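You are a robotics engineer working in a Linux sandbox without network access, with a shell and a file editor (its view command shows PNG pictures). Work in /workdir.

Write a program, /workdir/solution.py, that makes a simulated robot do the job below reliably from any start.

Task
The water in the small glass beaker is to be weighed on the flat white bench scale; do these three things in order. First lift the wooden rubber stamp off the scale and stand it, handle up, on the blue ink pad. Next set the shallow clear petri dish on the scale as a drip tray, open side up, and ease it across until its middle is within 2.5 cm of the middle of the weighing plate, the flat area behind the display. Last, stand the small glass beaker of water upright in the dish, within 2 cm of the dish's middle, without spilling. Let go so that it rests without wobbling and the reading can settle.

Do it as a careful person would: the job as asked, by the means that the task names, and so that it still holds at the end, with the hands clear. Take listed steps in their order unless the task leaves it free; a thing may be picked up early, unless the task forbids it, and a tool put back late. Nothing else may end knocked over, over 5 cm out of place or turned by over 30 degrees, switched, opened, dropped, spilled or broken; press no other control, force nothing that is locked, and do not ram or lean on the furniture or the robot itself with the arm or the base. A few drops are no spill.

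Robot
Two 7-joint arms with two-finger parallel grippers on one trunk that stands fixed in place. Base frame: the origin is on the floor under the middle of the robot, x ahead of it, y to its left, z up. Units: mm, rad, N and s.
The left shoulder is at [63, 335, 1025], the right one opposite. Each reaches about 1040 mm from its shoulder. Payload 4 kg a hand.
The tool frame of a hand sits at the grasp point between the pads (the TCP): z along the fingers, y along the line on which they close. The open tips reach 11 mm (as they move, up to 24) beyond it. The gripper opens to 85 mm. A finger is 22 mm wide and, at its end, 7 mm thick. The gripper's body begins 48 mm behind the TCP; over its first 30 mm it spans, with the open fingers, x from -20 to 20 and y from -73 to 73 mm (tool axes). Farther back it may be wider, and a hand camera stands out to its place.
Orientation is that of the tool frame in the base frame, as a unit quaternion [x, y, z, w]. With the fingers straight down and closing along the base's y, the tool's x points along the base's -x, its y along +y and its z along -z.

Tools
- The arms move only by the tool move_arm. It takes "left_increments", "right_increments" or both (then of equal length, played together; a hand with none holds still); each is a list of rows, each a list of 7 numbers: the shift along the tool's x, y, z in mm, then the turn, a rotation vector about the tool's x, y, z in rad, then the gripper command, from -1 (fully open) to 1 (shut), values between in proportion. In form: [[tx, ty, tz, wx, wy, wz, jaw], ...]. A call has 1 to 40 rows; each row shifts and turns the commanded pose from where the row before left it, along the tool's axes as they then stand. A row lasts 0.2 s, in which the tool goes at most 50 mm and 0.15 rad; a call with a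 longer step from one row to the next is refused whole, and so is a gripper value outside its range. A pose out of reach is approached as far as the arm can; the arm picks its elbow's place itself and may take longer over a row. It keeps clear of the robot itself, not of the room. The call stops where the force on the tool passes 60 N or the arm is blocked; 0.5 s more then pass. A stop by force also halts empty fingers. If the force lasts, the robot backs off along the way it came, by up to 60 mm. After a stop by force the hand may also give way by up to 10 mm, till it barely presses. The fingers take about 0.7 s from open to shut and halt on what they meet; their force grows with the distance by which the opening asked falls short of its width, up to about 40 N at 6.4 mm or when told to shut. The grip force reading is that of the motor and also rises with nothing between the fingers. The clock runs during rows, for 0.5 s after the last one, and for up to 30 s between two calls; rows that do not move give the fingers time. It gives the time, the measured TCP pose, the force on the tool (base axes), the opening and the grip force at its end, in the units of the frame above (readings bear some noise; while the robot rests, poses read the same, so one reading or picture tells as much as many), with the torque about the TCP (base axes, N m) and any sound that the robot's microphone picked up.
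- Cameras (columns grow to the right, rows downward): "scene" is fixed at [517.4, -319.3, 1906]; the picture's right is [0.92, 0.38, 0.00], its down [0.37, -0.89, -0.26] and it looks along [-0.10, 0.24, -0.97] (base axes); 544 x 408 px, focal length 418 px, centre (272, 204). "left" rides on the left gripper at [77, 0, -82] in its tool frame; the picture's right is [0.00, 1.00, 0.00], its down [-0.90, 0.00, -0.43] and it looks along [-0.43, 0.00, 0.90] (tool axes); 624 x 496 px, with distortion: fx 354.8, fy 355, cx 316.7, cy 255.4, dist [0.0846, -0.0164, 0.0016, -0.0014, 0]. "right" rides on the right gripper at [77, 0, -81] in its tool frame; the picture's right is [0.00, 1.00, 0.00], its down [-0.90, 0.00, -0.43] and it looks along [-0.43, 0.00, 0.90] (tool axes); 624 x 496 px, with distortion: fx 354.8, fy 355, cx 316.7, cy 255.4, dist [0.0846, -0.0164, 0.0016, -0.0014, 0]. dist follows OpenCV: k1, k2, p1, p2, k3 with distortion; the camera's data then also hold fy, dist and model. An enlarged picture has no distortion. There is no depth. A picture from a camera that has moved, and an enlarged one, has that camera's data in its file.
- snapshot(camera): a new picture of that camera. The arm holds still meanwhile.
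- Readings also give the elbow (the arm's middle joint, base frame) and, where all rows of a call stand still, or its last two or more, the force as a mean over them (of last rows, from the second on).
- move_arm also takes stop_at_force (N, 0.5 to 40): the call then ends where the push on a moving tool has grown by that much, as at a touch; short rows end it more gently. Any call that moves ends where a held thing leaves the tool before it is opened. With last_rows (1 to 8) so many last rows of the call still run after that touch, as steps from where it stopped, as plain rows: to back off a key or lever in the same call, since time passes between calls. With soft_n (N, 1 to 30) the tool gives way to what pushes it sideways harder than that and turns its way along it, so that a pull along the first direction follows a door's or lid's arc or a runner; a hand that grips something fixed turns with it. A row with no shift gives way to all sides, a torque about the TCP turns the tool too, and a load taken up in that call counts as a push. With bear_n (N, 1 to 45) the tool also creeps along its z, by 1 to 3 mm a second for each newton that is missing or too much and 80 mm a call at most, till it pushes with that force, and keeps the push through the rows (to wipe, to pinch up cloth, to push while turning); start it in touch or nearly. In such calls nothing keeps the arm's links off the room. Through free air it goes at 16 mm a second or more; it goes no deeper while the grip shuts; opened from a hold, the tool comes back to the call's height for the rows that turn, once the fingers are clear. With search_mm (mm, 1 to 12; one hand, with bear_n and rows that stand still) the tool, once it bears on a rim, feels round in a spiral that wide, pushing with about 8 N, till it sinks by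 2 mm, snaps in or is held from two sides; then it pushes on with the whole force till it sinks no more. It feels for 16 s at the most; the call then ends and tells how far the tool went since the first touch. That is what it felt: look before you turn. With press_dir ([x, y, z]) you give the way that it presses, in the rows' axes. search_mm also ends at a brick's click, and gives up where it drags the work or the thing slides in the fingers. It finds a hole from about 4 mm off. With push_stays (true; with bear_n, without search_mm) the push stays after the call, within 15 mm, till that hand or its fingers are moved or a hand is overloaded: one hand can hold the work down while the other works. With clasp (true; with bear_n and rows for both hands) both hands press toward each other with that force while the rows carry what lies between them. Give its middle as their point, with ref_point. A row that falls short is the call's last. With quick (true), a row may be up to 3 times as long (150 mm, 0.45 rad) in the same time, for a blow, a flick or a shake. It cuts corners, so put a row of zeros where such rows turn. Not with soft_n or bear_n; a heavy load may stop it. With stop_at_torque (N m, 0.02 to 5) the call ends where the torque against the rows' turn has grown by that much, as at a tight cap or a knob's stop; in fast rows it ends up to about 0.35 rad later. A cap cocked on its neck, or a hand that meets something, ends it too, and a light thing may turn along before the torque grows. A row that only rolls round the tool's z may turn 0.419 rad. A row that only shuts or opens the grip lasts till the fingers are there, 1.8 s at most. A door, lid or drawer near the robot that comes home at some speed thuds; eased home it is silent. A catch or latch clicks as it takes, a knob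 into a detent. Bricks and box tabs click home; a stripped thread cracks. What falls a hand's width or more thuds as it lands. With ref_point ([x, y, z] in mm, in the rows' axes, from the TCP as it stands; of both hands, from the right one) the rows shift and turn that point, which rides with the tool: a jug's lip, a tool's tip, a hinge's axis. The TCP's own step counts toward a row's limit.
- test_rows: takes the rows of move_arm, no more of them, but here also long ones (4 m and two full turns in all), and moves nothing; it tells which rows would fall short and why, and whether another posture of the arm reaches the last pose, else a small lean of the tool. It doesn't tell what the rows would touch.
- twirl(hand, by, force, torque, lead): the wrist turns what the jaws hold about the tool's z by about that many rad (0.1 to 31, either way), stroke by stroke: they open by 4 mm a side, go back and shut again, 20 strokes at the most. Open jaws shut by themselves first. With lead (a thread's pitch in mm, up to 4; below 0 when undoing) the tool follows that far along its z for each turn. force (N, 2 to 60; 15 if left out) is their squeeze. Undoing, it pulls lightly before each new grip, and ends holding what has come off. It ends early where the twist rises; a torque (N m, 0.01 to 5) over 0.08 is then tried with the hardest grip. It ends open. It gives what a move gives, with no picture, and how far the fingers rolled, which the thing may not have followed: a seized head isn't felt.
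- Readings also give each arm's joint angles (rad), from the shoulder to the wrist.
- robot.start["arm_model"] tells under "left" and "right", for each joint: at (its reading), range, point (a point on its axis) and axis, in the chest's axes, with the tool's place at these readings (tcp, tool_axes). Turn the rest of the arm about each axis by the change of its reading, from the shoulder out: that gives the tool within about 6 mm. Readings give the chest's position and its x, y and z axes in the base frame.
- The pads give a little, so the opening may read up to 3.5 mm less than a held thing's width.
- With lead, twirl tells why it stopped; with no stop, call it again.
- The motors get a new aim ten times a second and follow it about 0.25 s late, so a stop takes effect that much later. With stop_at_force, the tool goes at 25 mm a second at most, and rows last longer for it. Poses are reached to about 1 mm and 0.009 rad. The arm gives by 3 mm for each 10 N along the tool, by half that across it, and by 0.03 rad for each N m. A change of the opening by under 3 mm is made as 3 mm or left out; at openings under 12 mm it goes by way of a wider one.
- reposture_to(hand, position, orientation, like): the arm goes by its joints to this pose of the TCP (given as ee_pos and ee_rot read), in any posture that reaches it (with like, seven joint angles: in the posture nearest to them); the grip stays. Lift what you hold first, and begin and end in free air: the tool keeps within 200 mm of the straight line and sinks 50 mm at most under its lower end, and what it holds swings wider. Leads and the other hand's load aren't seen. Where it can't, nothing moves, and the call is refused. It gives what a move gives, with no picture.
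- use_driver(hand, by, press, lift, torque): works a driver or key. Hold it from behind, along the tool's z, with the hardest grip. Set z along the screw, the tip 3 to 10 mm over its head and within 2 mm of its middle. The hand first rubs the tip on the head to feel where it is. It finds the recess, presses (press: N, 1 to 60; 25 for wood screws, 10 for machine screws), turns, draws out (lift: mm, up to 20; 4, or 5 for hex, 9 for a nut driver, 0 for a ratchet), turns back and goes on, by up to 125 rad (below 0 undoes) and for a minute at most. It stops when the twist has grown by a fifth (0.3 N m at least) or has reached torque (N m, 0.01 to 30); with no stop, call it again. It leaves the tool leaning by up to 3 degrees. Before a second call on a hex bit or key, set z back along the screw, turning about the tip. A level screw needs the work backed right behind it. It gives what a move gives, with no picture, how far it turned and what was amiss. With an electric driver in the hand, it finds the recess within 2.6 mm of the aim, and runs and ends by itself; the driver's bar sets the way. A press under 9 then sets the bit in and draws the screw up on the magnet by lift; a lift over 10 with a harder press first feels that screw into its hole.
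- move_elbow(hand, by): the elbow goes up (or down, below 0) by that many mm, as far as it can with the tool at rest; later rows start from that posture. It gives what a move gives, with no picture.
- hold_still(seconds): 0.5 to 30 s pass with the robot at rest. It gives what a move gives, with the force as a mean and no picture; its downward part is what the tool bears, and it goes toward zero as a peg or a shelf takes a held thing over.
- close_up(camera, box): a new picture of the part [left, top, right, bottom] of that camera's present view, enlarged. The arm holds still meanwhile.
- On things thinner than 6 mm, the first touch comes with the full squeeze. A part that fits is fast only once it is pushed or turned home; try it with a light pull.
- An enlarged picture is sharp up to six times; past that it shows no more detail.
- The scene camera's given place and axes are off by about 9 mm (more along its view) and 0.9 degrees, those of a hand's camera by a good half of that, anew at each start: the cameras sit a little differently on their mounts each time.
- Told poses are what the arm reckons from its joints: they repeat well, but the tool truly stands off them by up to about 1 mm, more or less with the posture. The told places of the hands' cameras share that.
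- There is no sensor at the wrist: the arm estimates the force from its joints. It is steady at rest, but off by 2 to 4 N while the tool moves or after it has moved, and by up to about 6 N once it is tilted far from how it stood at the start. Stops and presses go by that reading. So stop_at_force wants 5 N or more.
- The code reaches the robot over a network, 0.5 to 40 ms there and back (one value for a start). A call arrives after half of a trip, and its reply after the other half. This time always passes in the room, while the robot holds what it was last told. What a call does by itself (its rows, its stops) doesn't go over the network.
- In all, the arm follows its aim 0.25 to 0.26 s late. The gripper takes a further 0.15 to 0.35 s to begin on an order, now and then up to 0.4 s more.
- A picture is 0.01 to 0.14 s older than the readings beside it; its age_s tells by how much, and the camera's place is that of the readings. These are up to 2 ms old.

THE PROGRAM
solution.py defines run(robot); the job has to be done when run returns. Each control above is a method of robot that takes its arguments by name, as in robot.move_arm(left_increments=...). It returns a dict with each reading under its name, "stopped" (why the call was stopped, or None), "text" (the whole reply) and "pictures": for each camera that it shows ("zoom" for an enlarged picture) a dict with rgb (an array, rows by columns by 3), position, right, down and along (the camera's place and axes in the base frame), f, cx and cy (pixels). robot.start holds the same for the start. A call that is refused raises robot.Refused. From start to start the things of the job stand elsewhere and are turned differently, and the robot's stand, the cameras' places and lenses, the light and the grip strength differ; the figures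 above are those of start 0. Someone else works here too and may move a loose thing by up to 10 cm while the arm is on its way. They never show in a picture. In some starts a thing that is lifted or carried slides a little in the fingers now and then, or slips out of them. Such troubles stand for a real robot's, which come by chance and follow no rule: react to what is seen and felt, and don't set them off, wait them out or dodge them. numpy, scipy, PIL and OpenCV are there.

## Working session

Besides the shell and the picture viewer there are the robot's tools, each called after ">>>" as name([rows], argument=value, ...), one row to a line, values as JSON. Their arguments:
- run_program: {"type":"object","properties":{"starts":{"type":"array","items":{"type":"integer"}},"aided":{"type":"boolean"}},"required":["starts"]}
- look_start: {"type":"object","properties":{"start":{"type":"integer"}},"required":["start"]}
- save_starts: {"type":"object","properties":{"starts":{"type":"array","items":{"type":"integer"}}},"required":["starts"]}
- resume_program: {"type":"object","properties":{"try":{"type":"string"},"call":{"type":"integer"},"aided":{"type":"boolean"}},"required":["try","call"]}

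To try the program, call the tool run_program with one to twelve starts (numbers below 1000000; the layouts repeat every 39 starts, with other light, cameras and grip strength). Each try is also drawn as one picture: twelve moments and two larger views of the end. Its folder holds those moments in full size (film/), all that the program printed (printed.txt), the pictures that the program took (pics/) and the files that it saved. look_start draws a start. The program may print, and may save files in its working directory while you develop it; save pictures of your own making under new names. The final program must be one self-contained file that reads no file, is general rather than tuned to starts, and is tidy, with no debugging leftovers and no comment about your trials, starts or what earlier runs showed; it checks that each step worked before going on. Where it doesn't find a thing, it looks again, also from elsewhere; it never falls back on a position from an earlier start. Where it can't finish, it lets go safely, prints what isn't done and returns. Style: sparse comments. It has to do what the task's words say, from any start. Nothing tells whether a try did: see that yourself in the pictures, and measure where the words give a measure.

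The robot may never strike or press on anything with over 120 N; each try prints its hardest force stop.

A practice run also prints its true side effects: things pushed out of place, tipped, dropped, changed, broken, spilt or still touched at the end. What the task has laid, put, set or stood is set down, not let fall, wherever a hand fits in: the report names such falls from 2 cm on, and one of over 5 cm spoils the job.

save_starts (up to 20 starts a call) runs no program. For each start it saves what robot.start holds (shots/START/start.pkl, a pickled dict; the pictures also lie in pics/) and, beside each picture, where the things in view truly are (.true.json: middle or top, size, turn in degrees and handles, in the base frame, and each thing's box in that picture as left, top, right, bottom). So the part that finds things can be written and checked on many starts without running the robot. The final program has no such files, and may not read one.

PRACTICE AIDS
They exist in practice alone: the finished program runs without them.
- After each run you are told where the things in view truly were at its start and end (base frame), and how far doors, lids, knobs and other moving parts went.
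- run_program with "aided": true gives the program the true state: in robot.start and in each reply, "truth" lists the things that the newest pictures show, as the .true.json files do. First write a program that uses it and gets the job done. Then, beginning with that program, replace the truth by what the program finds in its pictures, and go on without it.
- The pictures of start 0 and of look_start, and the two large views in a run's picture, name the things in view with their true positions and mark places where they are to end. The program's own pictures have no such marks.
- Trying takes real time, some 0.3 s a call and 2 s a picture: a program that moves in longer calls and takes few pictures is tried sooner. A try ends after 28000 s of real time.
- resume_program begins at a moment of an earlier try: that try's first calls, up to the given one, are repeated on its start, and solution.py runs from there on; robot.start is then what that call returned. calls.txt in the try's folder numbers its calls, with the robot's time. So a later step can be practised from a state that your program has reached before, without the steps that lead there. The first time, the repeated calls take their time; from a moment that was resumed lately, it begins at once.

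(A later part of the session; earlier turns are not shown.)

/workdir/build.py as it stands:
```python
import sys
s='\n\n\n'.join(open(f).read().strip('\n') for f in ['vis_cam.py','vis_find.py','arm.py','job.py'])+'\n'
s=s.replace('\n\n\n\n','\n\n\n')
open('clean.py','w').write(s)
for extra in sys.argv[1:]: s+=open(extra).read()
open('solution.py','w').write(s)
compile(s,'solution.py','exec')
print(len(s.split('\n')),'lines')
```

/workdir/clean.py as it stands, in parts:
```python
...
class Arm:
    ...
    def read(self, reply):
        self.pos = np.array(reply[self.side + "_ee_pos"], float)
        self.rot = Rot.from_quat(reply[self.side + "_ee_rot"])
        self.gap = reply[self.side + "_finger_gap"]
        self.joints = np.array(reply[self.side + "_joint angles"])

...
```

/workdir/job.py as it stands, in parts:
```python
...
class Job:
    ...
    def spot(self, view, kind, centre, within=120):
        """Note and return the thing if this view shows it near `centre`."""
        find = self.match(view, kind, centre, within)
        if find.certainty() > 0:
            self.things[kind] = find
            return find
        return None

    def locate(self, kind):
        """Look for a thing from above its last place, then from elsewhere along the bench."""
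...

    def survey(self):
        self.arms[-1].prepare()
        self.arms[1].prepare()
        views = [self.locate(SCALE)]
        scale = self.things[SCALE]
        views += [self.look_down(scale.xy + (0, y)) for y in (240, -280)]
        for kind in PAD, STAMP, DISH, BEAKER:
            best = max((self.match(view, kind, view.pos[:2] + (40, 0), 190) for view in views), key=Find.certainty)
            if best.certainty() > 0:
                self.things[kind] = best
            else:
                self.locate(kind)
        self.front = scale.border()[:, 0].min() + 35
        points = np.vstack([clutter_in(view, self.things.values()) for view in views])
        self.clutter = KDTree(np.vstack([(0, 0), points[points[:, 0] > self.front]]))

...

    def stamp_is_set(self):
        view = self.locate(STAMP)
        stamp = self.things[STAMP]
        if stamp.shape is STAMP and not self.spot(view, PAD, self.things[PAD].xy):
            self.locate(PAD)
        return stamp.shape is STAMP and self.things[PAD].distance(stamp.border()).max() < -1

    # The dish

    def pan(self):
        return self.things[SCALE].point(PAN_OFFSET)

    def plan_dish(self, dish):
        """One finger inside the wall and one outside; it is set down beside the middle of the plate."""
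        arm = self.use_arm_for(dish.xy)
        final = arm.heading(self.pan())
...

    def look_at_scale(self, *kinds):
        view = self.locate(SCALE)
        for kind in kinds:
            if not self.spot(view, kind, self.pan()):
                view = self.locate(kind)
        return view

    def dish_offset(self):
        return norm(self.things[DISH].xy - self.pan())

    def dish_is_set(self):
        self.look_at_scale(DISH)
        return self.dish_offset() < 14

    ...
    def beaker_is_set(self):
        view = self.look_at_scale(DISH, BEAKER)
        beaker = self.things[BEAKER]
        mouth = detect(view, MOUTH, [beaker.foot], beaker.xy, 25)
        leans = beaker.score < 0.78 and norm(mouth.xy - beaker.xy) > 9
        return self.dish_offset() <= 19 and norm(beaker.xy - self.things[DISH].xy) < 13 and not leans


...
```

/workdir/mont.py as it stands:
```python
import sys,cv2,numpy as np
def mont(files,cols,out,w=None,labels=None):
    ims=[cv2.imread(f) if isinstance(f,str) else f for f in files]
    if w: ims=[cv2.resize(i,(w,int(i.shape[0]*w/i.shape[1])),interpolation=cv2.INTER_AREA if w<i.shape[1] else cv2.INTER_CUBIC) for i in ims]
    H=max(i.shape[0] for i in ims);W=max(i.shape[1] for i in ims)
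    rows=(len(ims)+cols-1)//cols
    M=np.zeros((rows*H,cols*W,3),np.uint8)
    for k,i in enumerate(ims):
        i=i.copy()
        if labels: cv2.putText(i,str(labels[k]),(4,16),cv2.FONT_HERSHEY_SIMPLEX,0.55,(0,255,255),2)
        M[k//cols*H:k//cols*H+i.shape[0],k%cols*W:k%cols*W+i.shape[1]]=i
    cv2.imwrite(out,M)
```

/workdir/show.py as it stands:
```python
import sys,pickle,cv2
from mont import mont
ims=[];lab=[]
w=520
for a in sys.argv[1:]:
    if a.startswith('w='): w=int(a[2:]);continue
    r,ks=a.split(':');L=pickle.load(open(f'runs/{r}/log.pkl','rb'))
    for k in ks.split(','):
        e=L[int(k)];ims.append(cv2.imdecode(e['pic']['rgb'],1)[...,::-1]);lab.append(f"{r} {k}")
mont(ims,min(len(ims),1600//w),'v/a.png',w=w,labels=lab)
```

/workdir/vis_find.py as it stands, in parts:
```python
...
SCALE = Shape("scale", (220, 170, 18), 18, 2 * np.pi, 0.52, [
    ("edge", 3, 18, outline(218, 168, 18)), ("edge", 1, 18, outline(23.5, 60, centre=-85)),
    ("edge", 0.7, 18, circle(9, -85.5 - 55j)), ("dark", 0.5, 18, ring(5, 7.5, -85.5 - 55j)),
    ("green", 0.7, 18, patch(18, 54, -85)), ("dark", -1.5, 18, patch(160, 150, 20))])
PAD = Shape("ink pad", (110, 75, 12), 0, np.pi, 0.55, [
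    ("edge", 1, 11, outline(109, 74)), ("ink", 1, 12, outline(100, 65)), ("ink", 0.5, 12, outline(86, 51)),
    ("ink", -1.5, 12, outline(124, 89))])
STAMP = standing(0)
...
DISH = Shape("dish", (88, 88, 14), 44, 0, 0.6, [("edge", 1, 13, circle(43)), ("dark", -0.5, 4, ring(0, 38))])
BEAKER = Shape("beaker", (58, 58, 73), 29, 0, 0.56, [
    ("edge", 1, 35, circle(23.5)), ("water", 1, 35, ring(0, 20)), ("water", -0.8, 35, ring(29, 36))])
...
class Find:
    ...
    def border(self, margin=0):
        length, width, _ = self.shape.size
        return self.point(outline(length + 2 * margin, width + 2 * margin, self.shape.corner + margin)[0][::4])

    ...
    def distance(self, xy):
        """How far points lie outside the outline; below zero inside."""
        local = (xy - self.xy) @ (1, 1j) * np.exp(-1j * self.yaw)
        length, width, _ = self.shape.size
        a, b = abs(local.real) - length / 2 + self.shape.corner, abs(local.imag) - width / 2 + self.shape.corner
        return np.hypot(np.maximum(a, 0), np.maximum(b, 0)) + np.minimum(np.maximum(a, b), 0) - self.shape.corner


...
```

```bash
cd /workdir && grep -n "  pic \|match ink" runs/028_start232/log.txt | head -30 | cut -c1-150; python show.py 028_start232:6,7,9,10,14,15,16,17,18
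```

```text
9:13.0 #4   pic 0 _go/survey/prepare
11:14.9 #6   pic 1 _go/survey/prepare
16:28.9 #11   pic 2 _go/survey/prepare
18:30.6 #13   pic 3 _go/survey/prepare
21:37.1 #16   pic 4 _go/survey/locate/look_down
24:40.2 #18   pic 5 _go/survey/look_down
27:43.9 #21   pic 6 _go/survey/look_down
28:43.9 #21     match ink pad [612.8 126.5] yaw -0 foot 910 score 0.23 err [101.8 494.5] NO
29:43.9 #21     match ink pad [405.2 292. ] yaw 90 foot 910 score 0.27 err [-105.8  660. ] NO
30:43.9 #21     match ink pad [ 513.6 -366.1] yaw 78 foot 910 score 0.98 err [2.6 1.9] ok
42:76.6 #24   pic 7 _go/_fling/close_in
45:78.1 #26   pic 8 _go/_fling/close_in
48:79.3 #28   pic 9 _go/_fling/close_in
61:94.6 #38   pic 10 _go/stamp_is_set/locate/look_down
67:111.5 #42   pic 11 _go/move_stamp/close_in
70:117.8 #44   pic 12 _go/move_stamp/close_in
73:123.3 #46   pic 13 _go/move_stamp/close_in
86:157.9 #57   pic 14 _go/stamp_is_set/locate/look_down
91:173.7 #61   pic 15 _go/move_stamp/close_in
94:181.2 #63   pic 16 _go/move_stamp/close_in
97:186.7 #65   pic 17 _go/move_stamp/close_in
110:210.5 #74   pic 18 _go/stamp_is_set/locate/look_down
115:222.3 #78   pic 19 _go/move_stamp/close_in
118:226.8 #80   pic 20 _go/move_stamp/close_in
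121:232.2 #82   pic 21 _go/move_stamp/close_in
135:267.8 #93   pic 22 _go/stamp_is_set/locate/look_down
140:278.5 #97   pic 23 _go/move_stamp/close_in
143:288.2 #99   pic 24 _go/move_stamp/close_in
146:293.4 #101   pic 25 _go/move_stamp/close_in
157:321.0 #110   pic 26 _go/stamp_is_set/locate/look_down
```

View /workdir/v/a.png

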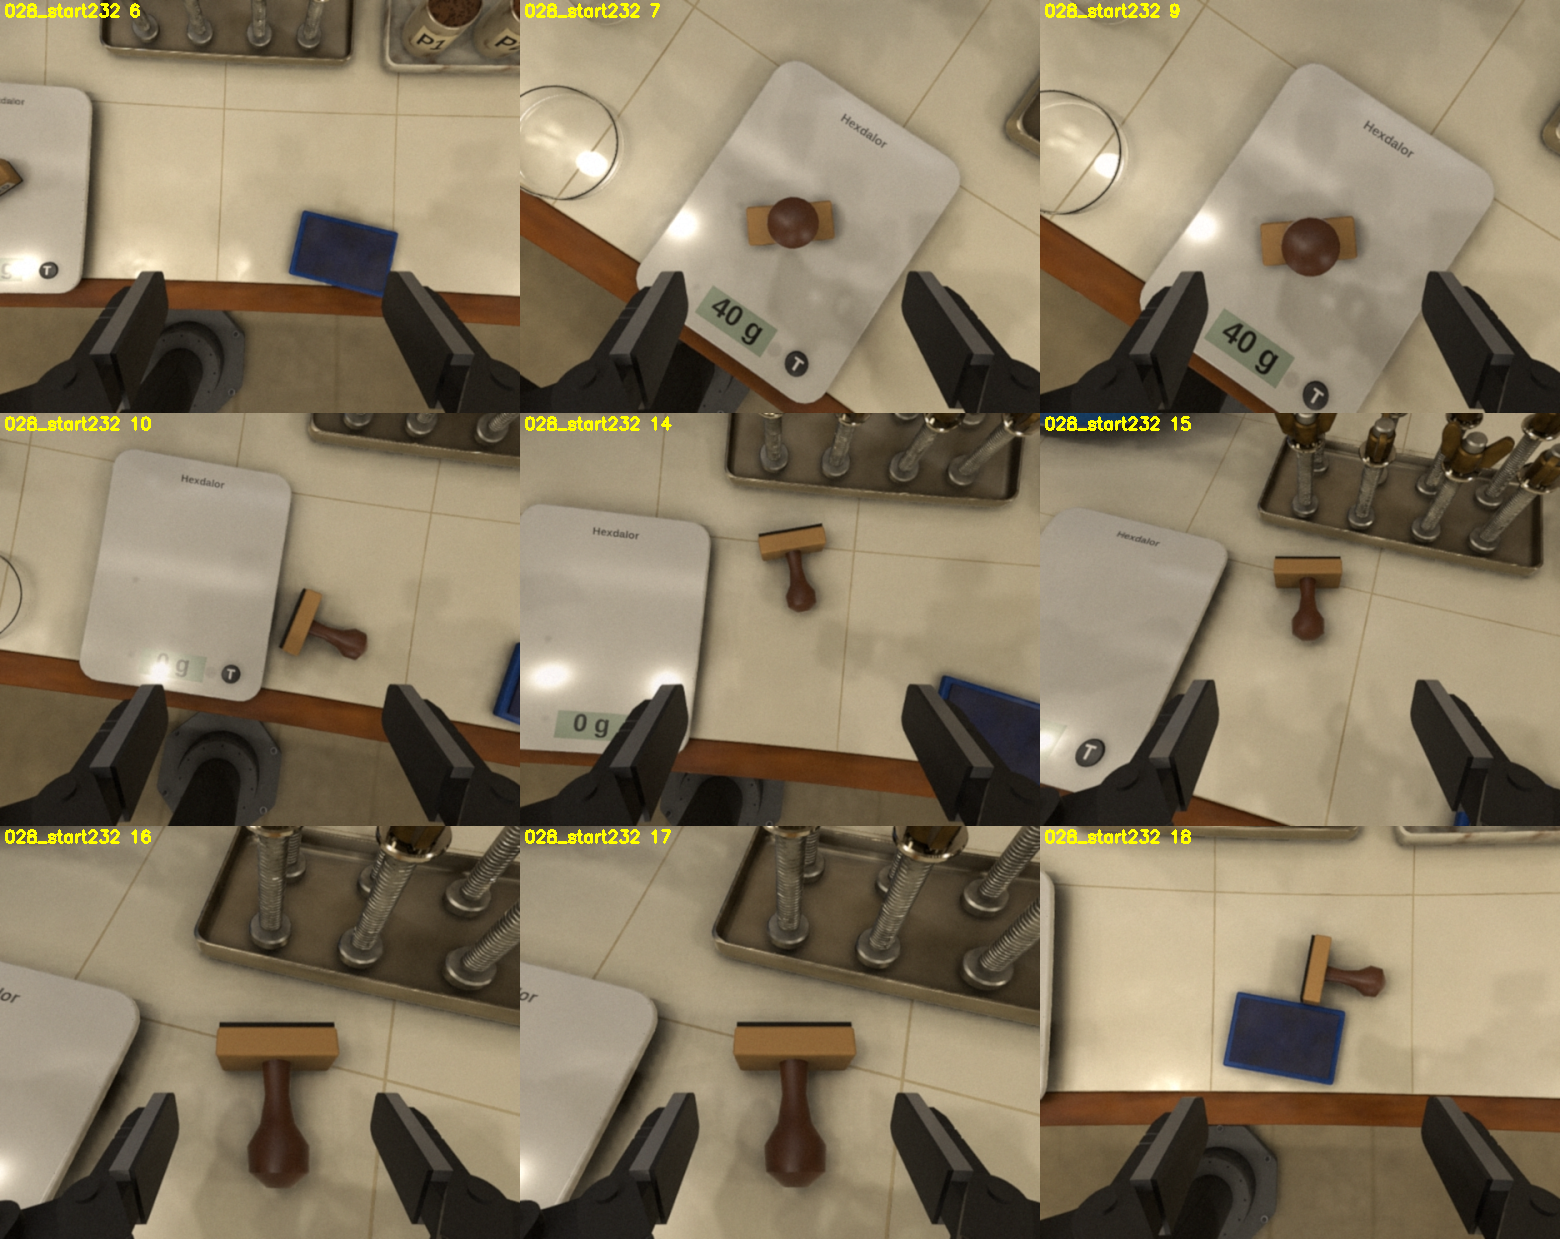

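```bash
cd /workdir && python - <<'E'
s=open('job.py').read()
old=s[s.index("    def stamp_is_set(self):"):s.index("    # The dish")]
new='''    def stamp_is_set(self):
        self.look_at(PAD, STAMP)
        stamp = self.things[STAMP]
        return stamp.shape is STAMP and self.things[PAD].distance(stamp.border()).max() < -1

'''
s=s.replace(old,new)
old=s[s.index("    def look_at_scale(self, *kinds):"):s.index("    def dish_offset(self):")]
s=s.replace(old,'')
s=s.replace("self.look_at_scale(DISH)","self.look_at(SCALE, DISH)").replace("self.look_at_scale(DISH, BEAKER)","self.look_at(SCALE, DISH, BEAKER)")
s=s.replace('''    def survey(self):
''','''    def look_at(self, flat, *kinds):
        """Find a flat thing afresh, then the things that should be on it."""
        view = self.locate(flat)
        for kind in kinds:
            if not self.spot(view, kind, self.things[flat].xy):
                view = self.locate(kind)
        return view

    def survey(self):
''')
open('job.py','w').write(s)
E
python build.py dev.py inj_fling.py
```

```text
1068 lines
```

>>> run_program(starts=[232,235,300,301,302,303], aided=true)

```text
start 232: the program ran to its end; ended at 643 s after 259 calls; force stops 0; side effects: ink pad was pushed out of place; picture: runs/029_start232/film.png
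truly, at the start (base frame, mm): rubber stamp middle [568.0, 8.0, 966.0], turned -51.0 degrees; ink pad middle [511.0, -368.0, 916.0], turned -101.0 degrees; petri dish middle [520.0, 190.0, 917.0], turned -90.0 degrees; bench scale pan top [588.0, 0.0, 928.0], turned -90.0 degrees; small beaker middle [638.0, 236.0, 947.0], turned -55.0 degrees; bench scale tare button middle [484.0, -55.0, 929.0], slid to -0.0 (shut 0.0, open 2.0); bench scale middle [570.0, 0.0, 919.0], turned -90.0 degrees; sieve lid middle [630.0, 444.0, 972.0], turned -90.0 degrees; test sieve middle [630.0, 444.0, 944.0], turned -122.0 degrees; sieve pan middle [630.0, 444.0, 920.0], turned -90.0 degrees; long wing bolt middle [755.0, -137.0, 965.0], turned -70.0 degrees; long wing bolt middle [755.0, -198.0, 965.0], turned 4.0 degrees
truly, at the end (base frame, mm): rubber stamp middle [524.0, -442.0, 960.0], turned 80.0 degrees; ink pad middle [523.0, -443.0, 916.0], turned -101.0 degrees; petri dish middle [520.0, 190.0, 917.0], turned -90.0 degrees; bench scale pan top [588.0, 0.0, 928.0], turned -90.0 degrees; small beaker middle [638.0, 236.0, 947.0], turned -55.0 degrees; sieve lid middle [630.0, 444.0, 972.0], turned -90.0 degrees; test sieve middle [630.0, 444.0, 944.0], turned -122.0 degrees; sieve pan middle [630.0, 444.0, 920.0], turned -90.0 degrees; core tray middle [800.0, -530.0, 918.0], turned -90.0 degrees; bench scale tare button middle [484.0, -55.0, 929.0], slid to -0.0 (shut 0.0, open 2.0); long bolt tray middle [785.0, -230.0, 918.0], turned -90.0 degrees; bench scale middle [570.0, 0.0, 919.0], turned -90.0 degrees; long wing bolt middle [755.0, -137.0, 965.0], turned -70.0 degrees
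truly, parts that move: bench scale tare button slides from 0 (shut) to 2 (open) mm: -0 at the start, -0 to -0 on the way, -0 at the end
88s let fall at edge of scale
101s lies [537.0, -144.0, 925.0] -16.0 89
147s trouble: the right hand did not get there: out of reach @ ve_stamp/put_down/let_go/back_out/follow
148s trouble: the right hand did not get there: out of reach @ ve_stamp/put_down/let_go/back_out/follow
210s trouble: the thing slipped out of the fingers @ _go/move_stamp/carry/follow
350s SET [ 2. -2. 44.] 0
378s let fall at [ 544.5 -135.5] toward 30
401s lies [509.0, -187.0, 948.0] 97.0 0
426s SET [ 1. -1. 44.] 0
449s let fall at [ 534.9 -231.4] toward 19
460s lies [541.0, -234.0, 925.0] 112.0 89
494s trouble: the thing slipped out of the fingers @ _go/move_stamp/carry/follow
604s trouble: the thing slipped out of the fingers @ _go/move_stamp/carry/follow
643s SET [ 1.  1. 44.] 0

start 235: the program ran to its end; ended at 593 s after 234 calls; force stops 0; side effects: none; picture: runs/029_start235/film.png
truly, at the start (base frame, mm): rubber stamp middle [647.0, 19.0, 966.0], turned 149.0 degrees; ink pad middle [575.0, -196.0, 916.0], turned 29.0 degrees; petri dish middle [570.0, 190.0, 917.0], turned -90.0 degrees; bench scale pan top [638.0, 0.0, 928.0], turned -90.0 degrees; small beaker middle [687.0, 172.0, 947.0], turned -71.0 degrees; bench scale tare button middle [534.0, -55.0, 929.0], slid to -0.0 (shut 0.0, open 2.0); bench scale middle [620.0, 0.0, 919.0], turned -90.0 degrees; sieve lid middle [680.0, 444.0, 972.0], turned -90.0 degrees; test sieve middle [680.0, 444.0, 944.0], turned -122.0 degrees; sieve pan middle [680.0, 444.0, 920.0], turned -90.0 degrees
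truly, at the end (base frame, mm): rubber stamp middle [574.0, -198.0, 960.0], turned 36.0 degrees; ink pad middle [572.0, -197.0, 916.0], turned 29.0 degrees; petri dish middle [570.0, 190.0, 917.0], turned -90.0 degrees; bench scale pan top [638.0, 0.0, 928.0], turned -90.0 degrees; small beaker middle [687.0, 172.0, 947.0], turned -71.0 degrees; bench scale tare button middle [534.0, -55.0, 929.0], slid to -0.0 (shut 0.0, open 2.0); bench scale middle [620.0, 0.0, 919.0], turned -90.0 degrees; sieve lid middle [680.0, 444.0, 972.0], turned -90.0 degrees; test sieve middle [680.0, 444.0, 944.0], turned -122.0 degrees; long bolt tray middle [835.0, -230.0, 918.0], turned -90.0 degrees; sieve pan middle [680.0, 444.0, 920.0], turned -90.0 degrees
truly, parts that move: bench scale tare button slides from 0 (shut) to 2 (open) mm: -0 at the start, -0 to -0 on the way, -0 at the end
86s let fall at edge of scale
90s lies [582.0, -134.0, 929.0] 143.0 81
192s SET [ 2.  0. 44.] 0
208s let fall at edge of scale
213s lies [614.0, -109.0, 959.0] -127.0 27
250s trouble: the thing slipped out of the fingers @ ove_stamp/put_down/set_down/lower/follow
363s trouble: the thing slipped out of the fingers @ _go/move_stamp/carry/follow
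474s SET [ 10. -12.  44.] 0
490s let fall at edge of scale
494s lies [635.0, -135.0, 925.0] 36.0 89
593s SET [ 2. -1. 44.] 0

start 300: the program ran to its end; ended at 222 s after 64 calls; force stops 0; side effects: stamp tipped; stamp on the floor; stamp was dropped, not set down; picture: runs/029_start300/film.png
truly, at the start (base frame, mm): rubber stamp middle [524.0, 34.0, 966.0], turned -96.0 degrees; ink pad middle [576.0, -354.0, 916.0], turned -50.0 degrees; petri dish middle [541.0, 201.0, 917.0], turned -7.0 degrees; bench scale pan top [588.0, 50.0, 928.0], turned -90.0 degrees; small beaker middle [641.0, 243.0, 947.0], turned 91.0 degrees; bench scale tare button middle [484.0, -5.0, 929.0], slid to -0.0 (shut 0.0, open 2.0); bench scale middle [570.0, 50.0, 919.0], turned -90.0 degrees; sieve lid middle [630.0, 494.0, 972.0], turned -90.0 degrees; test sieve middle [630.0, 494.0, 944.0], turned -122.0 degrees; sieve pan middle [630.0, 494.0, 920.0], turned -90.0 degrees; long wing bolt middle [755.0, -87.0, 965.0], turned -70.0 degrees; long wing bolt middle [755.0, -148.0, 965.0], turned 4.0 degrees
truly, at the end (base frame, mm): rubber stamp middle [-90.0, -266.0, 22.0], turned -21.0 degrees; ink pad middle [576.0, -354.0, 916.0], turned -50.0 degrees; petri dish middle [541.0, 201.0, 917.0], turned -7.0 degrees; bench scale pan top [588.0, 50.0, 928.0], turned -90.0 degrees; small beaker middle [641.0, 243.0, 947.0], turned 91.0 degrees; sieve lid middle [630.0, 494.0, 972.0], turned -90.0 degrees; test sieve middle [630.0, 494.0, 944.0], turned -122.0 degrees; sieve pan middle [630.0, 494.0, 920.0], turned -90.0 degrees; long wing bolt middle [756.0, -270.0, 965.0], turned 152.0 degrees; bench scale tare button middle [484.0, -5.0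, 929.0], slid to -0.0 (shut 0.0, open 2.0); long wing bolt middle [756.0, -214.0, 965.0], turned 78.0 degrees; soil core middle [762.0, -402.0, 939.0], turned -105.0 degrees; long wing bolt middle [755.0, -148.0, 965.0], turned 4.0 degrees
truly, parts that move: bench scale tare button slides from 0 (shut) to 2 (open) mm: -0 at the start, -0 to -0 on the way, -0 at the end
101s let fall at [ 565.8 -347.9] toward -4
222s trouble: the stamp was not found @ _go/stamp_is_set/look_at/locate
222s FAILED the stamp was not found [-90.0, -266.0, 22.0] -21.0 106

start 301: the program ran to its end; ended at 560 s after 228 calls; force stops 0; side effects: none; picture: runs/029_start301/film.png
truly, at the start (base frame, mm): rubber stamp middle [603.0, 5.0, 966.0], turned -160.0 degrees; ink pad middle [580.0, -457.0, 916.0], turned -40.0 degrees; petri dish middle [580.0, 170.0, 917.0], turned -132.0 degrees; bench scale pan top [638.0, -50.0, 928.0], turned -90.0 degrees; small beaker middle [697.0, 130.0, 947.0], turned 130.0 degrees; bench scale tare button middle [534.0, -105.0, 929.0], slid to -0.0 (shut 0.0, open 2.0); bench scale middle [620.0, -50.0, 919.0], turned -90.0 degrees; long wing bolt middle [805.0, -187.0, 965.0], turned -70.0 degrees; long wing bolt middle [805.0, -248.0, 965.0], turned 4.0 degrees
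truly, at the end (base frame, mm): rubber stamp middle [579.0, -455.0, 960.0], turned 128.0 degrees; ink pad middle [580.0, -457.0, 916.0], turned -40.0 degrees; petri dish middle [580.0, 170.0, 917.0], turned -132.0 degrees; bench scale pan top [638.0, -50.0, 928.0], turned -90.0 degrees; small beaker middle [697.0, 130.0, 947.0], turned 130.0 degrees; long wing bolt middle [806.0, -370.0, 965.0], turned 152.0 degrees; sieve lid middle [680.0, 394.0, 972.0], turned -90.0 degrees; long wing bolt middle [806.0, -314.0, 965.0], turned 78.0 degrees; test sieve middle [680.0, 394.0, 944.0], turned -122.0 degrees; sieve pan middle [680.0, 394.0, 920.0], turned -90.0 degrees; long wing bolt middle [805.0, -248.0, 965.0], turned 4.0 degrees; bench scale tare button middle [534.0, -105.0, 929.0], slid to -0.0 (shut 0.0, open 2.0); long wing bolt middle [864.0, -311.0, 965.0], turned 115.0 degrees; core tray middle [850.0, -580.0, 918.0], turned -90.0 degrees; long bolt tray middle [835.0, -280.0, 918.0], turned -90.0 degrees; long wing bolt middle [805.0, -187.0, 965.0], turned -70.0 degrees
truly, parts that move: bench scale tare button slides from 0 (shut) to 2 (open) mm: -0 at the start, -0 to -0 on the way, -0 at the end
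81s let fall at edge of ink pad
85s lies [573.0, -340.0, 925.0] -170.0 89
213s trouble: the thing slipped out of the fingers @ _go/move_stamp/carry/follow
253s trouble: the thing slipped out of the fingers @ _go/move_stamp/carry/follow
363s SET [ 1.  4. 44.] 0
394s let fall at [ 571.6 -417.9] toward -9
414s lies [525.0, -372.0, 948.0] 117.0 0
440s SET [ 0.  1. 44.] 0
455s let fall at edge of ink pad
460s lies [587.0, -341.0, 925.0] 175.0 89
560s SET [-1.  2. 44.] 0

start 302: the program ran to its end; ended at 509 s after 192 calls; force stops 0; side effects: none; picture: runs/029_start302/film.png
truly, at the start (base frame, mm): rubber stamp middle [632.0, -11.0, 966.0], turned 59.0 degrees; ink pad middle [583.0, -396.0, 916.0], turned 166.0 degrees; petri dish middle [505.0, 213.0, 917.0], turned 132.0 degrees; bench scale pan top [588.0, 0.0, 928.0], turned -90.0 degrees; small beaker middle [667.0, 154.0, 947.0], turned -6.0 degrees; bench scale tare button middle [484.0, -55.0, 929.0], slid to -0.0 (shut 0.0, open 2.0); bench scale middle [570.0, 0.0, 919.0], turned -90.0 degrees; sieve lid middle [630.0, 444.0, 972.0], turned -90.0 degrees; test sieve middle [630.0, 444.0, 944.0], turned -122.0 degrees; sieve pan middle [630.0, 444.0, 920.0], turned -90.0 degrees; long wing bolt middle [755.0, -137.0, 965.0], turned -70.0 degrees; long wing bolt middle [755.0, -198.0, 965.0], turned 4.0 degrees
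truly, at the end (base frame, mm): rubber stamp middle [586.0, -394.0, 960.0], turned -28.0 degrees; ink pad middle [583.0, -396.0, 916.0], turned 166.0 degrees; petri dish middle [505.0, 213.0, 917.0], turned 132.0 degrees; bench scale pan top [588.0, 0.0, 928.0], turned -90.0 degrees; small beaker middle [667.0, 154.0, 947.0], turned -6.0 degrees; long wing bolt middle [756.0, -320.0, 965.0], turned 152.0 degrees; soil core middle [762.0, -452.0, 939.0], turned -105.0 degrees; long wing bolt middle [756.0, -264.0, 965.0], turned 78.0 degrees; sieve lid middle [630.0, 444.0, 972.0], turned -90.0 degrees; soil core middle [762.0, -530.0, 939.0], turned -98.0 degrees; long wing bolt middle [814.0, -322.0, 965.0], turned -171.0 degrees; test sieve middle [630.0, 444.0, 944.0], turned -122.0 degrees; long wing bolt middle [755.0, -198.0, 965.0], turned 4.0 degrees; sieve pan middle [630.0, 444.0, 920.0], turned -90.0 degrees; long wing bolt middle [814.0, -261.0, 965.0], turned 115.0 degrees; soil core middle [838.0, -452.0, 939.0], turned -84.0 degrees
truly, parts that move: bench scale tare button slides from 0 (shut) to 2 (open) mm: -0 at the start, -0 to -0 on the way, -0 at the end
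84s let fall at edge of scale
97s lies [620.0, -108.0, 959.0] 73.0 29
168s SET [  2. -10.  44.] 0
191s let fall at [ 585.  -306.9] toward 8
218s lies [513.0, -359.0, 925.0] -14.0 89
258s trouble: the right hand did not get there: out of reach @ ve_stamp/put_down/let_go/back_out/follow
259s trouble: the right hand did not get there: out of reach @ ve_stamp/put_down/let_go/back_out/follow
324s SET [ 2.  1. 44.] 0
355s let fall at [ 599.4 -189.5] toward 5
366s lies [626.0, -198.0, 933.0] 1.0 108
509s SET [ 3.  2. 44.] 0

start 303: the program ran to its end; ended at 455 s after 184 calls; force stops 0; side effects: none; picture: runs/029_start303/film.png
truly, at the start (base frame, mm): rubber stamp middle [670.0, 62.0, 966.0], turned -21.0 degrees; ink pad middle [537.0, -232.0, 916.0], turned 38.0 degrees; petri dish middle [569.0, 219.0, 917.0], turned 139.0 degrees; bench scale pan top [638.0, 0.0, 928.0], turned -90.0 degrees; small beaker middle [685.0, 222.0, 947.0], turned -60.0 degrees; bench scale tare button middle [534.0, -55.0, 929.0], slid to -0.0 (shut 0.0, open 2.0); bench scale middle [620.0, 0.0, 919.0], turned -90.0 degrees; sieve lid middle [680.0, 444.0, 972.0], turned -90.0 degrees; test sieve middle [680.0, 444.0, 944.0], turned -122.0 degrees; sieve pan middle [680.0, 444.0, 920.0], turned -90.0 degrees
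truly, at the end (base frame, mm): rubber stamp middle [542.0, -231.0, 960.0], turned -129.0 degrees; ink pad middle [537.0, -232.0, 916.0], turned 38.0 degrees; petri dish middle [569.0, 219.0, 917.0], turned 139.0 degrees; bench scale pan top [638.0, 0.0, 928.0], turned -90.0 degrees; small beaker middle [685.0, 222.0, 947.0], turned -60.0 degrees; bench scale tare button middle [534.0, -55.0, 929.0], slid to -0.0 (shut 0.0, open 2.0); bench scale middle [620.0, 0.0, 919.0], turned -90.0 degrees; sieve lid middle [680.0, 444.0, 972.0], turned -90.0 degrees; long wing bolt middle [805.0, -198.0, 965.0], turned 4.0 degrees; long wing bolt middle [806.0, -264.0, 965.0], turned 78.0 degrees; long wing bolt middle [805.0, -137.0, 965.0], turned -70.0 degrees; long wing bolt middle [806.0, -320.0, 965.0], turned 152.0 degrees; test sieve middle [680.0, 444.0, 944.0], turned -122.0 degrees; sieve pan middle [680.0, 444.0, 920.0], turned -90.0 degrees; long bolt tray middle [835.0, -230.0, 918.0], turned -90.0 degrees; long wing bolt middle [864.0, -261.0, 965.0], turned 115.0 degrees
truly, parts that move: bench scale tare button slides from 0 (shut) to 2 (open) mm: -0 at the start, -0 to -0 on the way, -0 at the end
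84s let fall at [ 567. -155.] toward -3
89s lies [511.0, -136.0, 948.0] -36.0 0
115s SET [ 3.  1. 44.] 0
150s trouble: the right hand did not get there: out of reach @ _go/let_go/back_out/follow
150s trouble: the right hand did not get there: out of reach @ _go/let_go/back_out/follow
163s lies [628.0, -41.0, 951.0] -161.0 108
212s trouble: the right hand did not get there: out of reach @ ve_stamp/put_down/let_go/back_out/follow
213s trouble: the right hand did not get there: out of reach @ ve_stamp/put_down/let_go/back_out/follow
277s SET [ 5.  1. 44.] 0
300s let fall at [612.1 -51.1] toward 10
305s lies [589.0, -135.0, 925.0] -152.0 89
455s SET [ 5.  1. 44.] 0
```

```bash
cd /workdir && grep -n "!!\|> ink\|match ink" runs/029_start232/log.txt | cut -c1-150 | head -50; sed -n 40,75p runs/029_start232/log.txt | grep -v "  pic " | sed 's/_go\///; s/move_stamp\///' | cut -c1-180; echo; sed -n 40,75p runs/029_start300/log.txt | grep -v "  pic " | sed 's/_go\///; s/move_stamp\///' | cut -c1-180
```

```text
2:0.0 #0       > ink pad [511.0, -368.0, 916.0] -101.0 0
28:43.0 #21     match ink pad [612.6 127.1] yaw -0 foot 910 score 0.23 err [101.6 495.1] NO
29:43.0 #21     match ink pad [405.4 292.9] yaw 89 foot 910 score 0.27 err [-105.6  660.9] NO
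30:43.0 #21     match ink pad [ 513.9 -366.3] yaw 78 foot 910 score 0.98 err [2.9 1.7] ok
56:88.4 #34 !! let fall at edge of scale
62:93.8 #38     match ink pad [ 512.4 -368.3] yaw 78 foot 910 score 0.98 err [ 1.4 -0.3] ok
67:100.7 #40 !! lies [537.0, -144.0, 925.0] -16.0 89
86:146.9 #55 !! trouble: the right hand did not get there: out of reach @ ve_stamp/put_down/let_go/back_out/follow
88:147.8 #56 !! trouble: the right hand did not get there: out of reach @ ve_stamp/put_down/let_go/back_out/follow
95:162.6 #61     match ink pad [ 512.8 -368.3] yaw 78 foot 910 score 0.98 err [ 1.8 -0.3] ok
115:209.5 #75 !! trouble: the thing slipped out of the fingers @ _go/move_stamp/carry/follow
121:218.4 #80       > ink pad [523.0, -443.0, 916.0] -101.0 0
123:218.4 #80     match ink pad [ 524.1 -442.3] yaw 79 foot 910 score 0.98 err [1.1 0.7] ok
152:283.8 #101     match ink pad [ 525.  -443.6] yaw 79 foot 910 score 0.98 err [ 2.  -0.6] ok
180:349.5 #122     match ink pad [ 526.4 -443.4] yaw 79 foot 910 score 0.91 err [ 3.4 -0.4] ok
182:349.5 #122 !! SET [ 2. -2. 44.] 0
200:377.5 #136 !! let fall at [ 544.5 -135.5] toward 30
209:393.4 #142     match ink pad [ 524.4 -442.8] yaw 79 foot 910 score 0.98 err [1.4 0.2] ok
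214:401.0 #144 !! lies [509.0, -187.0, 948.0] 97.0 0
231:416.8 #156     match ink pad [ 524.  -442.7] yaw 79 foot 910 score 0.79 err [1.  0.3] ok
239:426.3 #162     match ink pad [ 524.7 -443.6] yaw 79 foot 910 score 0.96 err [ 1.7 -0.6] ok
241:426.3 #162 !! SET [ 1. -1. 44.] 0
259:448.8 #176 !! let fall at [ 534.9 -231.4] toward 19
265:454.2 #180     match ink pad [ 524.7 -443.6] yaw 79 foot 910 score 0.98 err [ 1.7 -0.6] ok
270:460.5 #182 !! lies [541.0, -234.0, 925.0] 112.0 89
286:494.2 #194 !! trouble: the thing slipped out of the fingers @ _go/move_stamp/carry/follow
293:504.5 #199     match ink pad [ 524.6 -443.9] yaw 79 foot 910 score 0.98 err [ 1.6 -0.9] ok
323:561.8 #221     match ink pad [ 525.  -443.5] yaw 79 foot 910 score 0.98 err [ 2.  -0.5] ok
343:604.3 #235 !! trouble: the thing slipped out of the fingers @ _go/move_stamp/carry/follow
351:618.9 #241     match ink pad [ 524.9 -443.3] yaw 79 foot 910 score 0.74 err [ 1.9 -0.3] ok
369:632.5 #253     match ink pad [ 525.2 -444.5] yaw 79 foot 910 score 0.78 err [ 2.2 -1.5] ok
377:643.4 #259     match ink pad [ 523.9 -443. ] yaw 79 foot 910 score 0.96 err [0.9 0. ] ok
379:643.4 #259 !! SET [ 1.  1. 44.] 0
43.0 #22     plan stamp [567.6   7.4 991. ] [ 34.2 -28. ] goal [ 513.9 -366.3] turn [  0.    0.  -50.9] 0
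75.6 #23 r _fling/close_in/go/follow [541.7, -9.8, 1050.1] F [-2.1, 1.4, 0.0] gap 85.2 N 0.2 [-1.9 -0.5 -2.1  1.5 -0.7  0.9  0.6]  
75.6 #24     match stamp [568.9   6.2] yaw 129 foot 928 score 0.91 err [ 0.9 -1.8] ok
77.0 #25 r _fling/close_in/go/follow [550.9, -5.6, 1030.0] F [-0.1, 2.9, 0.3] gap 85.2 N 0.1 [-2.  -0.5 -2.2  1.6 -0.7  0.9  0.6]  
77.0 #26     match stamp [569.2   7. ] yaw 129 foot 928 score 0.89 err [ 1.2 -1. ] ok
78.1 #27 r _fling/close_in/go/follow [551.1, -4.7, 1030.8] F [0.2, 1.3, -0.6] gap 85.2 N 0.2 [-2.  -0.5 -2.2  1.6 -0.7  0.9  0.6]  
78.1 #28     match stamp [569.2   6.5] yaw 128 foot 928 score 0.90 err [ 1.2 -1.5] ok
81.0 #29 r _fling/grasp/go/follow [568.4, 7.2, 990.5] F [-0.3, 1.2, -0.4] gap 85.2 N 0.0 [-2.  -0.6 -2.2  1.6 -0.8  0.8  0.7]  
82.9 #30 r _fling/grasp/take/grip [568.3, 7.2, 990.8] F [-0.2, 1.5, 0.5] gap 29.3 N 21.5 [-2.  -0.6 -2.2  1.6 -0.8  0.8  0.7]  
84.2 #31 r _fling/carry/go/follow [568.9, 7.3, 1005.8] F [0.3, 0.7, -2.0] gap 29.3 N 21.6 [-2.  -0.6 -2.2  1.5 -0.8  0.9  0.6]  
86.1 #32 r _fling/carry/follow [552.9, -89.6, 1006.4] F [0.8, 0.4, -0.2] gap 29.3 N 22.3 [-2.3 -0.4 -2.3  1.7 -0.8  0.9  1.1]  
86.8 #33 r _fling/go/follow [553.2, -89.7, 998.3] F [-0.1, 1.8, -1.0] gap 29.3 N 21.6 [-2.3 -0.4 -2.3  1.7 -0.8  0.9  1.2]  
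88.4 #34 r _fling/grip [553.2, -89.7, 998.4] F [-0.3, 1.7, -0.9] gap 69.1 N 0.0 [-2.3 -0.4 -2.3  1.7 -0.8  0.9  1.2]  
88.4 #34 !! let fall at edge of scale
89.7 #35 r _fling/back_out/go/follow [538.5, -105.9, 1040.5] F [1.9, 1.0, 0.2] gap 69.1 N 0.0 [-2.3 -0.4 -2.3  1.7 -0.8  1.   1.1]  
91.0 #36 r stamp_is_set/look_at/locate/look_down/grip [538.4, -105.9, 1040.6] F [1.9, 0.9, 0.1] gap 85.2 N 0.1 [-2.3 -0.4 -2.3  1.7 -0.8  1.   1.1]  
93.8 #37 r stamp_is_set/look_at/locate/look_down/go/follow [453.3, -365.2, 1100.3] F [0.3, 1.7, -0.3] gap 85.2 N 0.1 [-2.2  0.2 -2.2  1.9  0.2  0.9 -0.1]  
93.8 #38       > stamp [537.0, -144.0, 925.0] -16.0 89
93.8 #38     match ink pad [ 512.4 -368.3] yaw 78 foot 910 score 0.98 err [ 1.4 -0.3] ok
93.8 #38     match end1 [ 441.5 -297.2] yaw 178 foot 910 score 0.45 err [ -95.5 -153.2] NO
100.7 #39 r stamp_is_set/look_at/locate/look_down/go/follow [492.5, -88.9, 1100.2] F [-0.3, 1.4, -1.1] gap 85.2 N 0.0 [-2.  -0.2 -2.5  1.6  0.1  0.9 -0.4]  
100.7 #40     match fallen [ 538.7 -143. ] yaw 74 foot 910 score 0.89 err [1.7 1. ] ok
100.7 #40 !! lies [537.0, -144.0, 925.0] -16.0 89
100.7 #41     plan stamp [ 547.4 -113.   940.8] [-106.2  -12. ] goal [ 639.  -171.5] turn [  0.    0.  -57.9] 0
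112.1 #42 r close_in/grip [492.6, -88.7, 1100.4] F [0.3, 1.2, -0.9] gap 78.0 N 0.0 [-2.  -0.2 -2.5  1.6  0.1  0.9 -0.4]  
117.0 #43 r close_in/go/follow [553.3, -90.0, 1050.5] F [0.6, 0.4, -2.7] gap 78.5 N 0.1 [-2.3 -0.8 -2.2  0.8 -0.5  1.8 -2. ]  
117.0 #44     match fallen [ 539.6 -145.3] yaw 73 foot 910 score 0.89 err [ 2.6 -1.3] ok
122.7 #45 r close_in/go/follow [550.7, -105.8, 985.0] F [0.6, 0.0, -0.6] gap 78.0 N 0.0 [-2.3 -0.8 -2.2  1.  -0.5  1.6 -2. ]  
122.7 #46     match fallen [ 539.  -145.2] yaw 73 foot 910 score 0.88 err [ 2.  -1.2] ok

78.0 #22 r _fling/close_in/go/follow [513.0, -50.7, 1050.4] F [-1.2, 0.7, 4.0] gap 85.2 N 0.1 [-2.5 -0.5 -2.3  1.8 -1.4  1.5  2.2]  
78.0 #23     match stamp [526.   37.3] yaw 86 foot 928 score 0.75 err [2.  3.3] ok
79.9 #24 r _fling/close_in/go/follow [521.7, 1.3, 1017.2] F [-1.5, 0.9, 2.6] gap 85.2 N 0.1 [-2.5 -0.6 -2.3  1.8 -1.5  1.4  2.2]  
79.9 #25     match stamp [524.8  36.7] yaw 87 foot 928 score 0.77 err [0.8 2.7] ok
81.1 #26 r _fling/close_in/go/follow [520.7, -0.2, 1017.4] F [-1.6, 1.1, 2.7] gap 85.2 N 0.2 [-2.5 -0.6 -2.3  1.8 -1.5  1.4  2.2]  
81.1 #27     match stamp [525.   37.4] yaw 87 foot 928 score 0.76 err [1.  3.4] ok
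84.2 #28 r _fling/grasp/go/follow [524.9, 37.3, 990.4] F [-1.4, -0.5, 1.8] gap 85.2 N 0.0 [-2.4 -0.7 -2.4  1.7 -1.5  1.4  2.2]  
86.2 #29 r _fling/grasp/take/grip [524.7, 37.3, 990.7] F [-1.3, -0.6, 2.2] gap 28.4 N 35.8 [-2.4 -0.7 -2.4  1.8 -1.5  1.4  2.2]  
87.5 #30 r _fling/carry/go/follow [524.3, 37.5, 1006.2] F [-2.4, 0.3, 1.0] gap 28.4 N 35.6 [-2.4 -0.6 -2.3  1.7 -1.5  1.4  2.1]  
93.8 #31 r _fling/carry/follow [565.3, -348.2, 999.5] F [-3.0, 0.0, 1.9] gap 28.4 N 35.8 [-2.2 -0.4 -1.9  2.3 -2.4  0.5  2.1]  
94.5 #32 r _fling/go/follow [565.1, -348.1, 1007.7] F [-2.7, -0.8, 2.2] gap 28.4 N 35.9 [-2.1 -0.4 -1.9  2.3 -2.4  0.4  2.2]  
99.0 #33 r _fling/follow [564.7, -347.9, 1007.4] F [-2.5, 0.4, 0.3] gap 28.4 N 35.9 [-2.6 -0.9 -1.7  1.2 -0.8  1.7  0.6]  
99.8 #34 r _fling/go/follow [565.3, -347.9, 993.4] F [-3.2, 0.2, 1.6] gap 28.4 N 35.1 [-2.6 -0.9 -1.7  1.2 -0.8  1.7  0.6]  
101.3 #35 r _fling/grip [564.8, -347.5, 993.7] F [-2.0, -0.1, 1.8] gap 69.2 N 0.0 [-2.6 -0.9 -1.7  1.2 -0.8  1.7  0.6]  
101.3 #35 !! let fall at [ 565.8 -347.9] toward -4
102.6 #36 r _fling/back_out/go/follow [569.2, -345.9, 1039.3] F [-0.9, 0.5, 0.8] gap 69.2 N 0.1 [-2.6 -0.9 -1.7  1.1 -0.8  1.8  0.5]  
103.9 #37 r stamp_is_set/look_at/locate/look_down/grip [569.2, -346.0, 1039.3] F [-0.8, 0.6, 0.9] gap 85.2 N 0.0 [-2.6 -0.9 -1.7  1.1 -0.8  1.8  0.5]  
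105.8 #38 r stamp_is_set/look_at/locate/look_down/go/follow [516.7, -355.3, 1099.4] F [-1.4, 0.5, 1.9] gap 85.2 N 0.1 [-2.1 -0.5 -1.3  1.8 -0.9  1.2  0.9]  
105.8 #39       > stamp [-88.0, -266.0, 23.0] -18.0 108
105.8 #39     match ink pad [ 576.3 -356.5] yaw 131 foot 910 score 0.98 err [ 0.3 -2.5] ok
105.8 #39     match lean2 [ 479.7 -289.5] yaw 273 foot 910 score 0.30 err [567.7 -23.5] NO
111.0 #40 r stamp_is_set/look_at/locate/look_down/go/follow [504.5, -348.1, 1099.7] F [-2.2, 0.1, 2.2] gap 85.2 N 0.0 [-2.  -0.6 -1.2  1.8 -0.9  1.2  0.9]  
111.0 #41     match end1 [ 402.6 -307.5] yaw 53 foot 910 score 0.41 err [490.6 -41.5] NO
120.1 #42 r stamp_is_set/look_at/locate/look_down/go/follow [504.4, -348.0, 1144.5] F [-2.1, 1.1, 2.4] gap 85.2 N 0.0 [-2.  -0.5 -1.2  1.7 -0.8  1.3  0.8]  
120.1 #43     match end0 [ 744.  -396.7] yaw 176 foot 910 score 0.53 err [ 832.  -130.7] NO
128.4 #44 r stamp_is_set/look_at/locate/look_down/go/follow [547.5, -351.5, 1143.9] F [-2.6, 0.2, 2.0] gap 85.2 N 0.1 [-2.1 -0.5 -1.3  1.6 -0.9  1.3  0.8]  
128.4 #45     match end0 [ 766.3 -397.8] yaw 101 foot 910 score 0.49 err [ 854.3 -131.8] NO
137.7 #46 r stamp_is_set/look_at/locate/look_down/go/follow [447.3, -351.4, 1144.4] F [-2.7, 0.1, 1.8] gap 85.2 N 0.0 [-1.8 -0.5 -0.9  1.8 -0.8  1.4  0.9]  
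```

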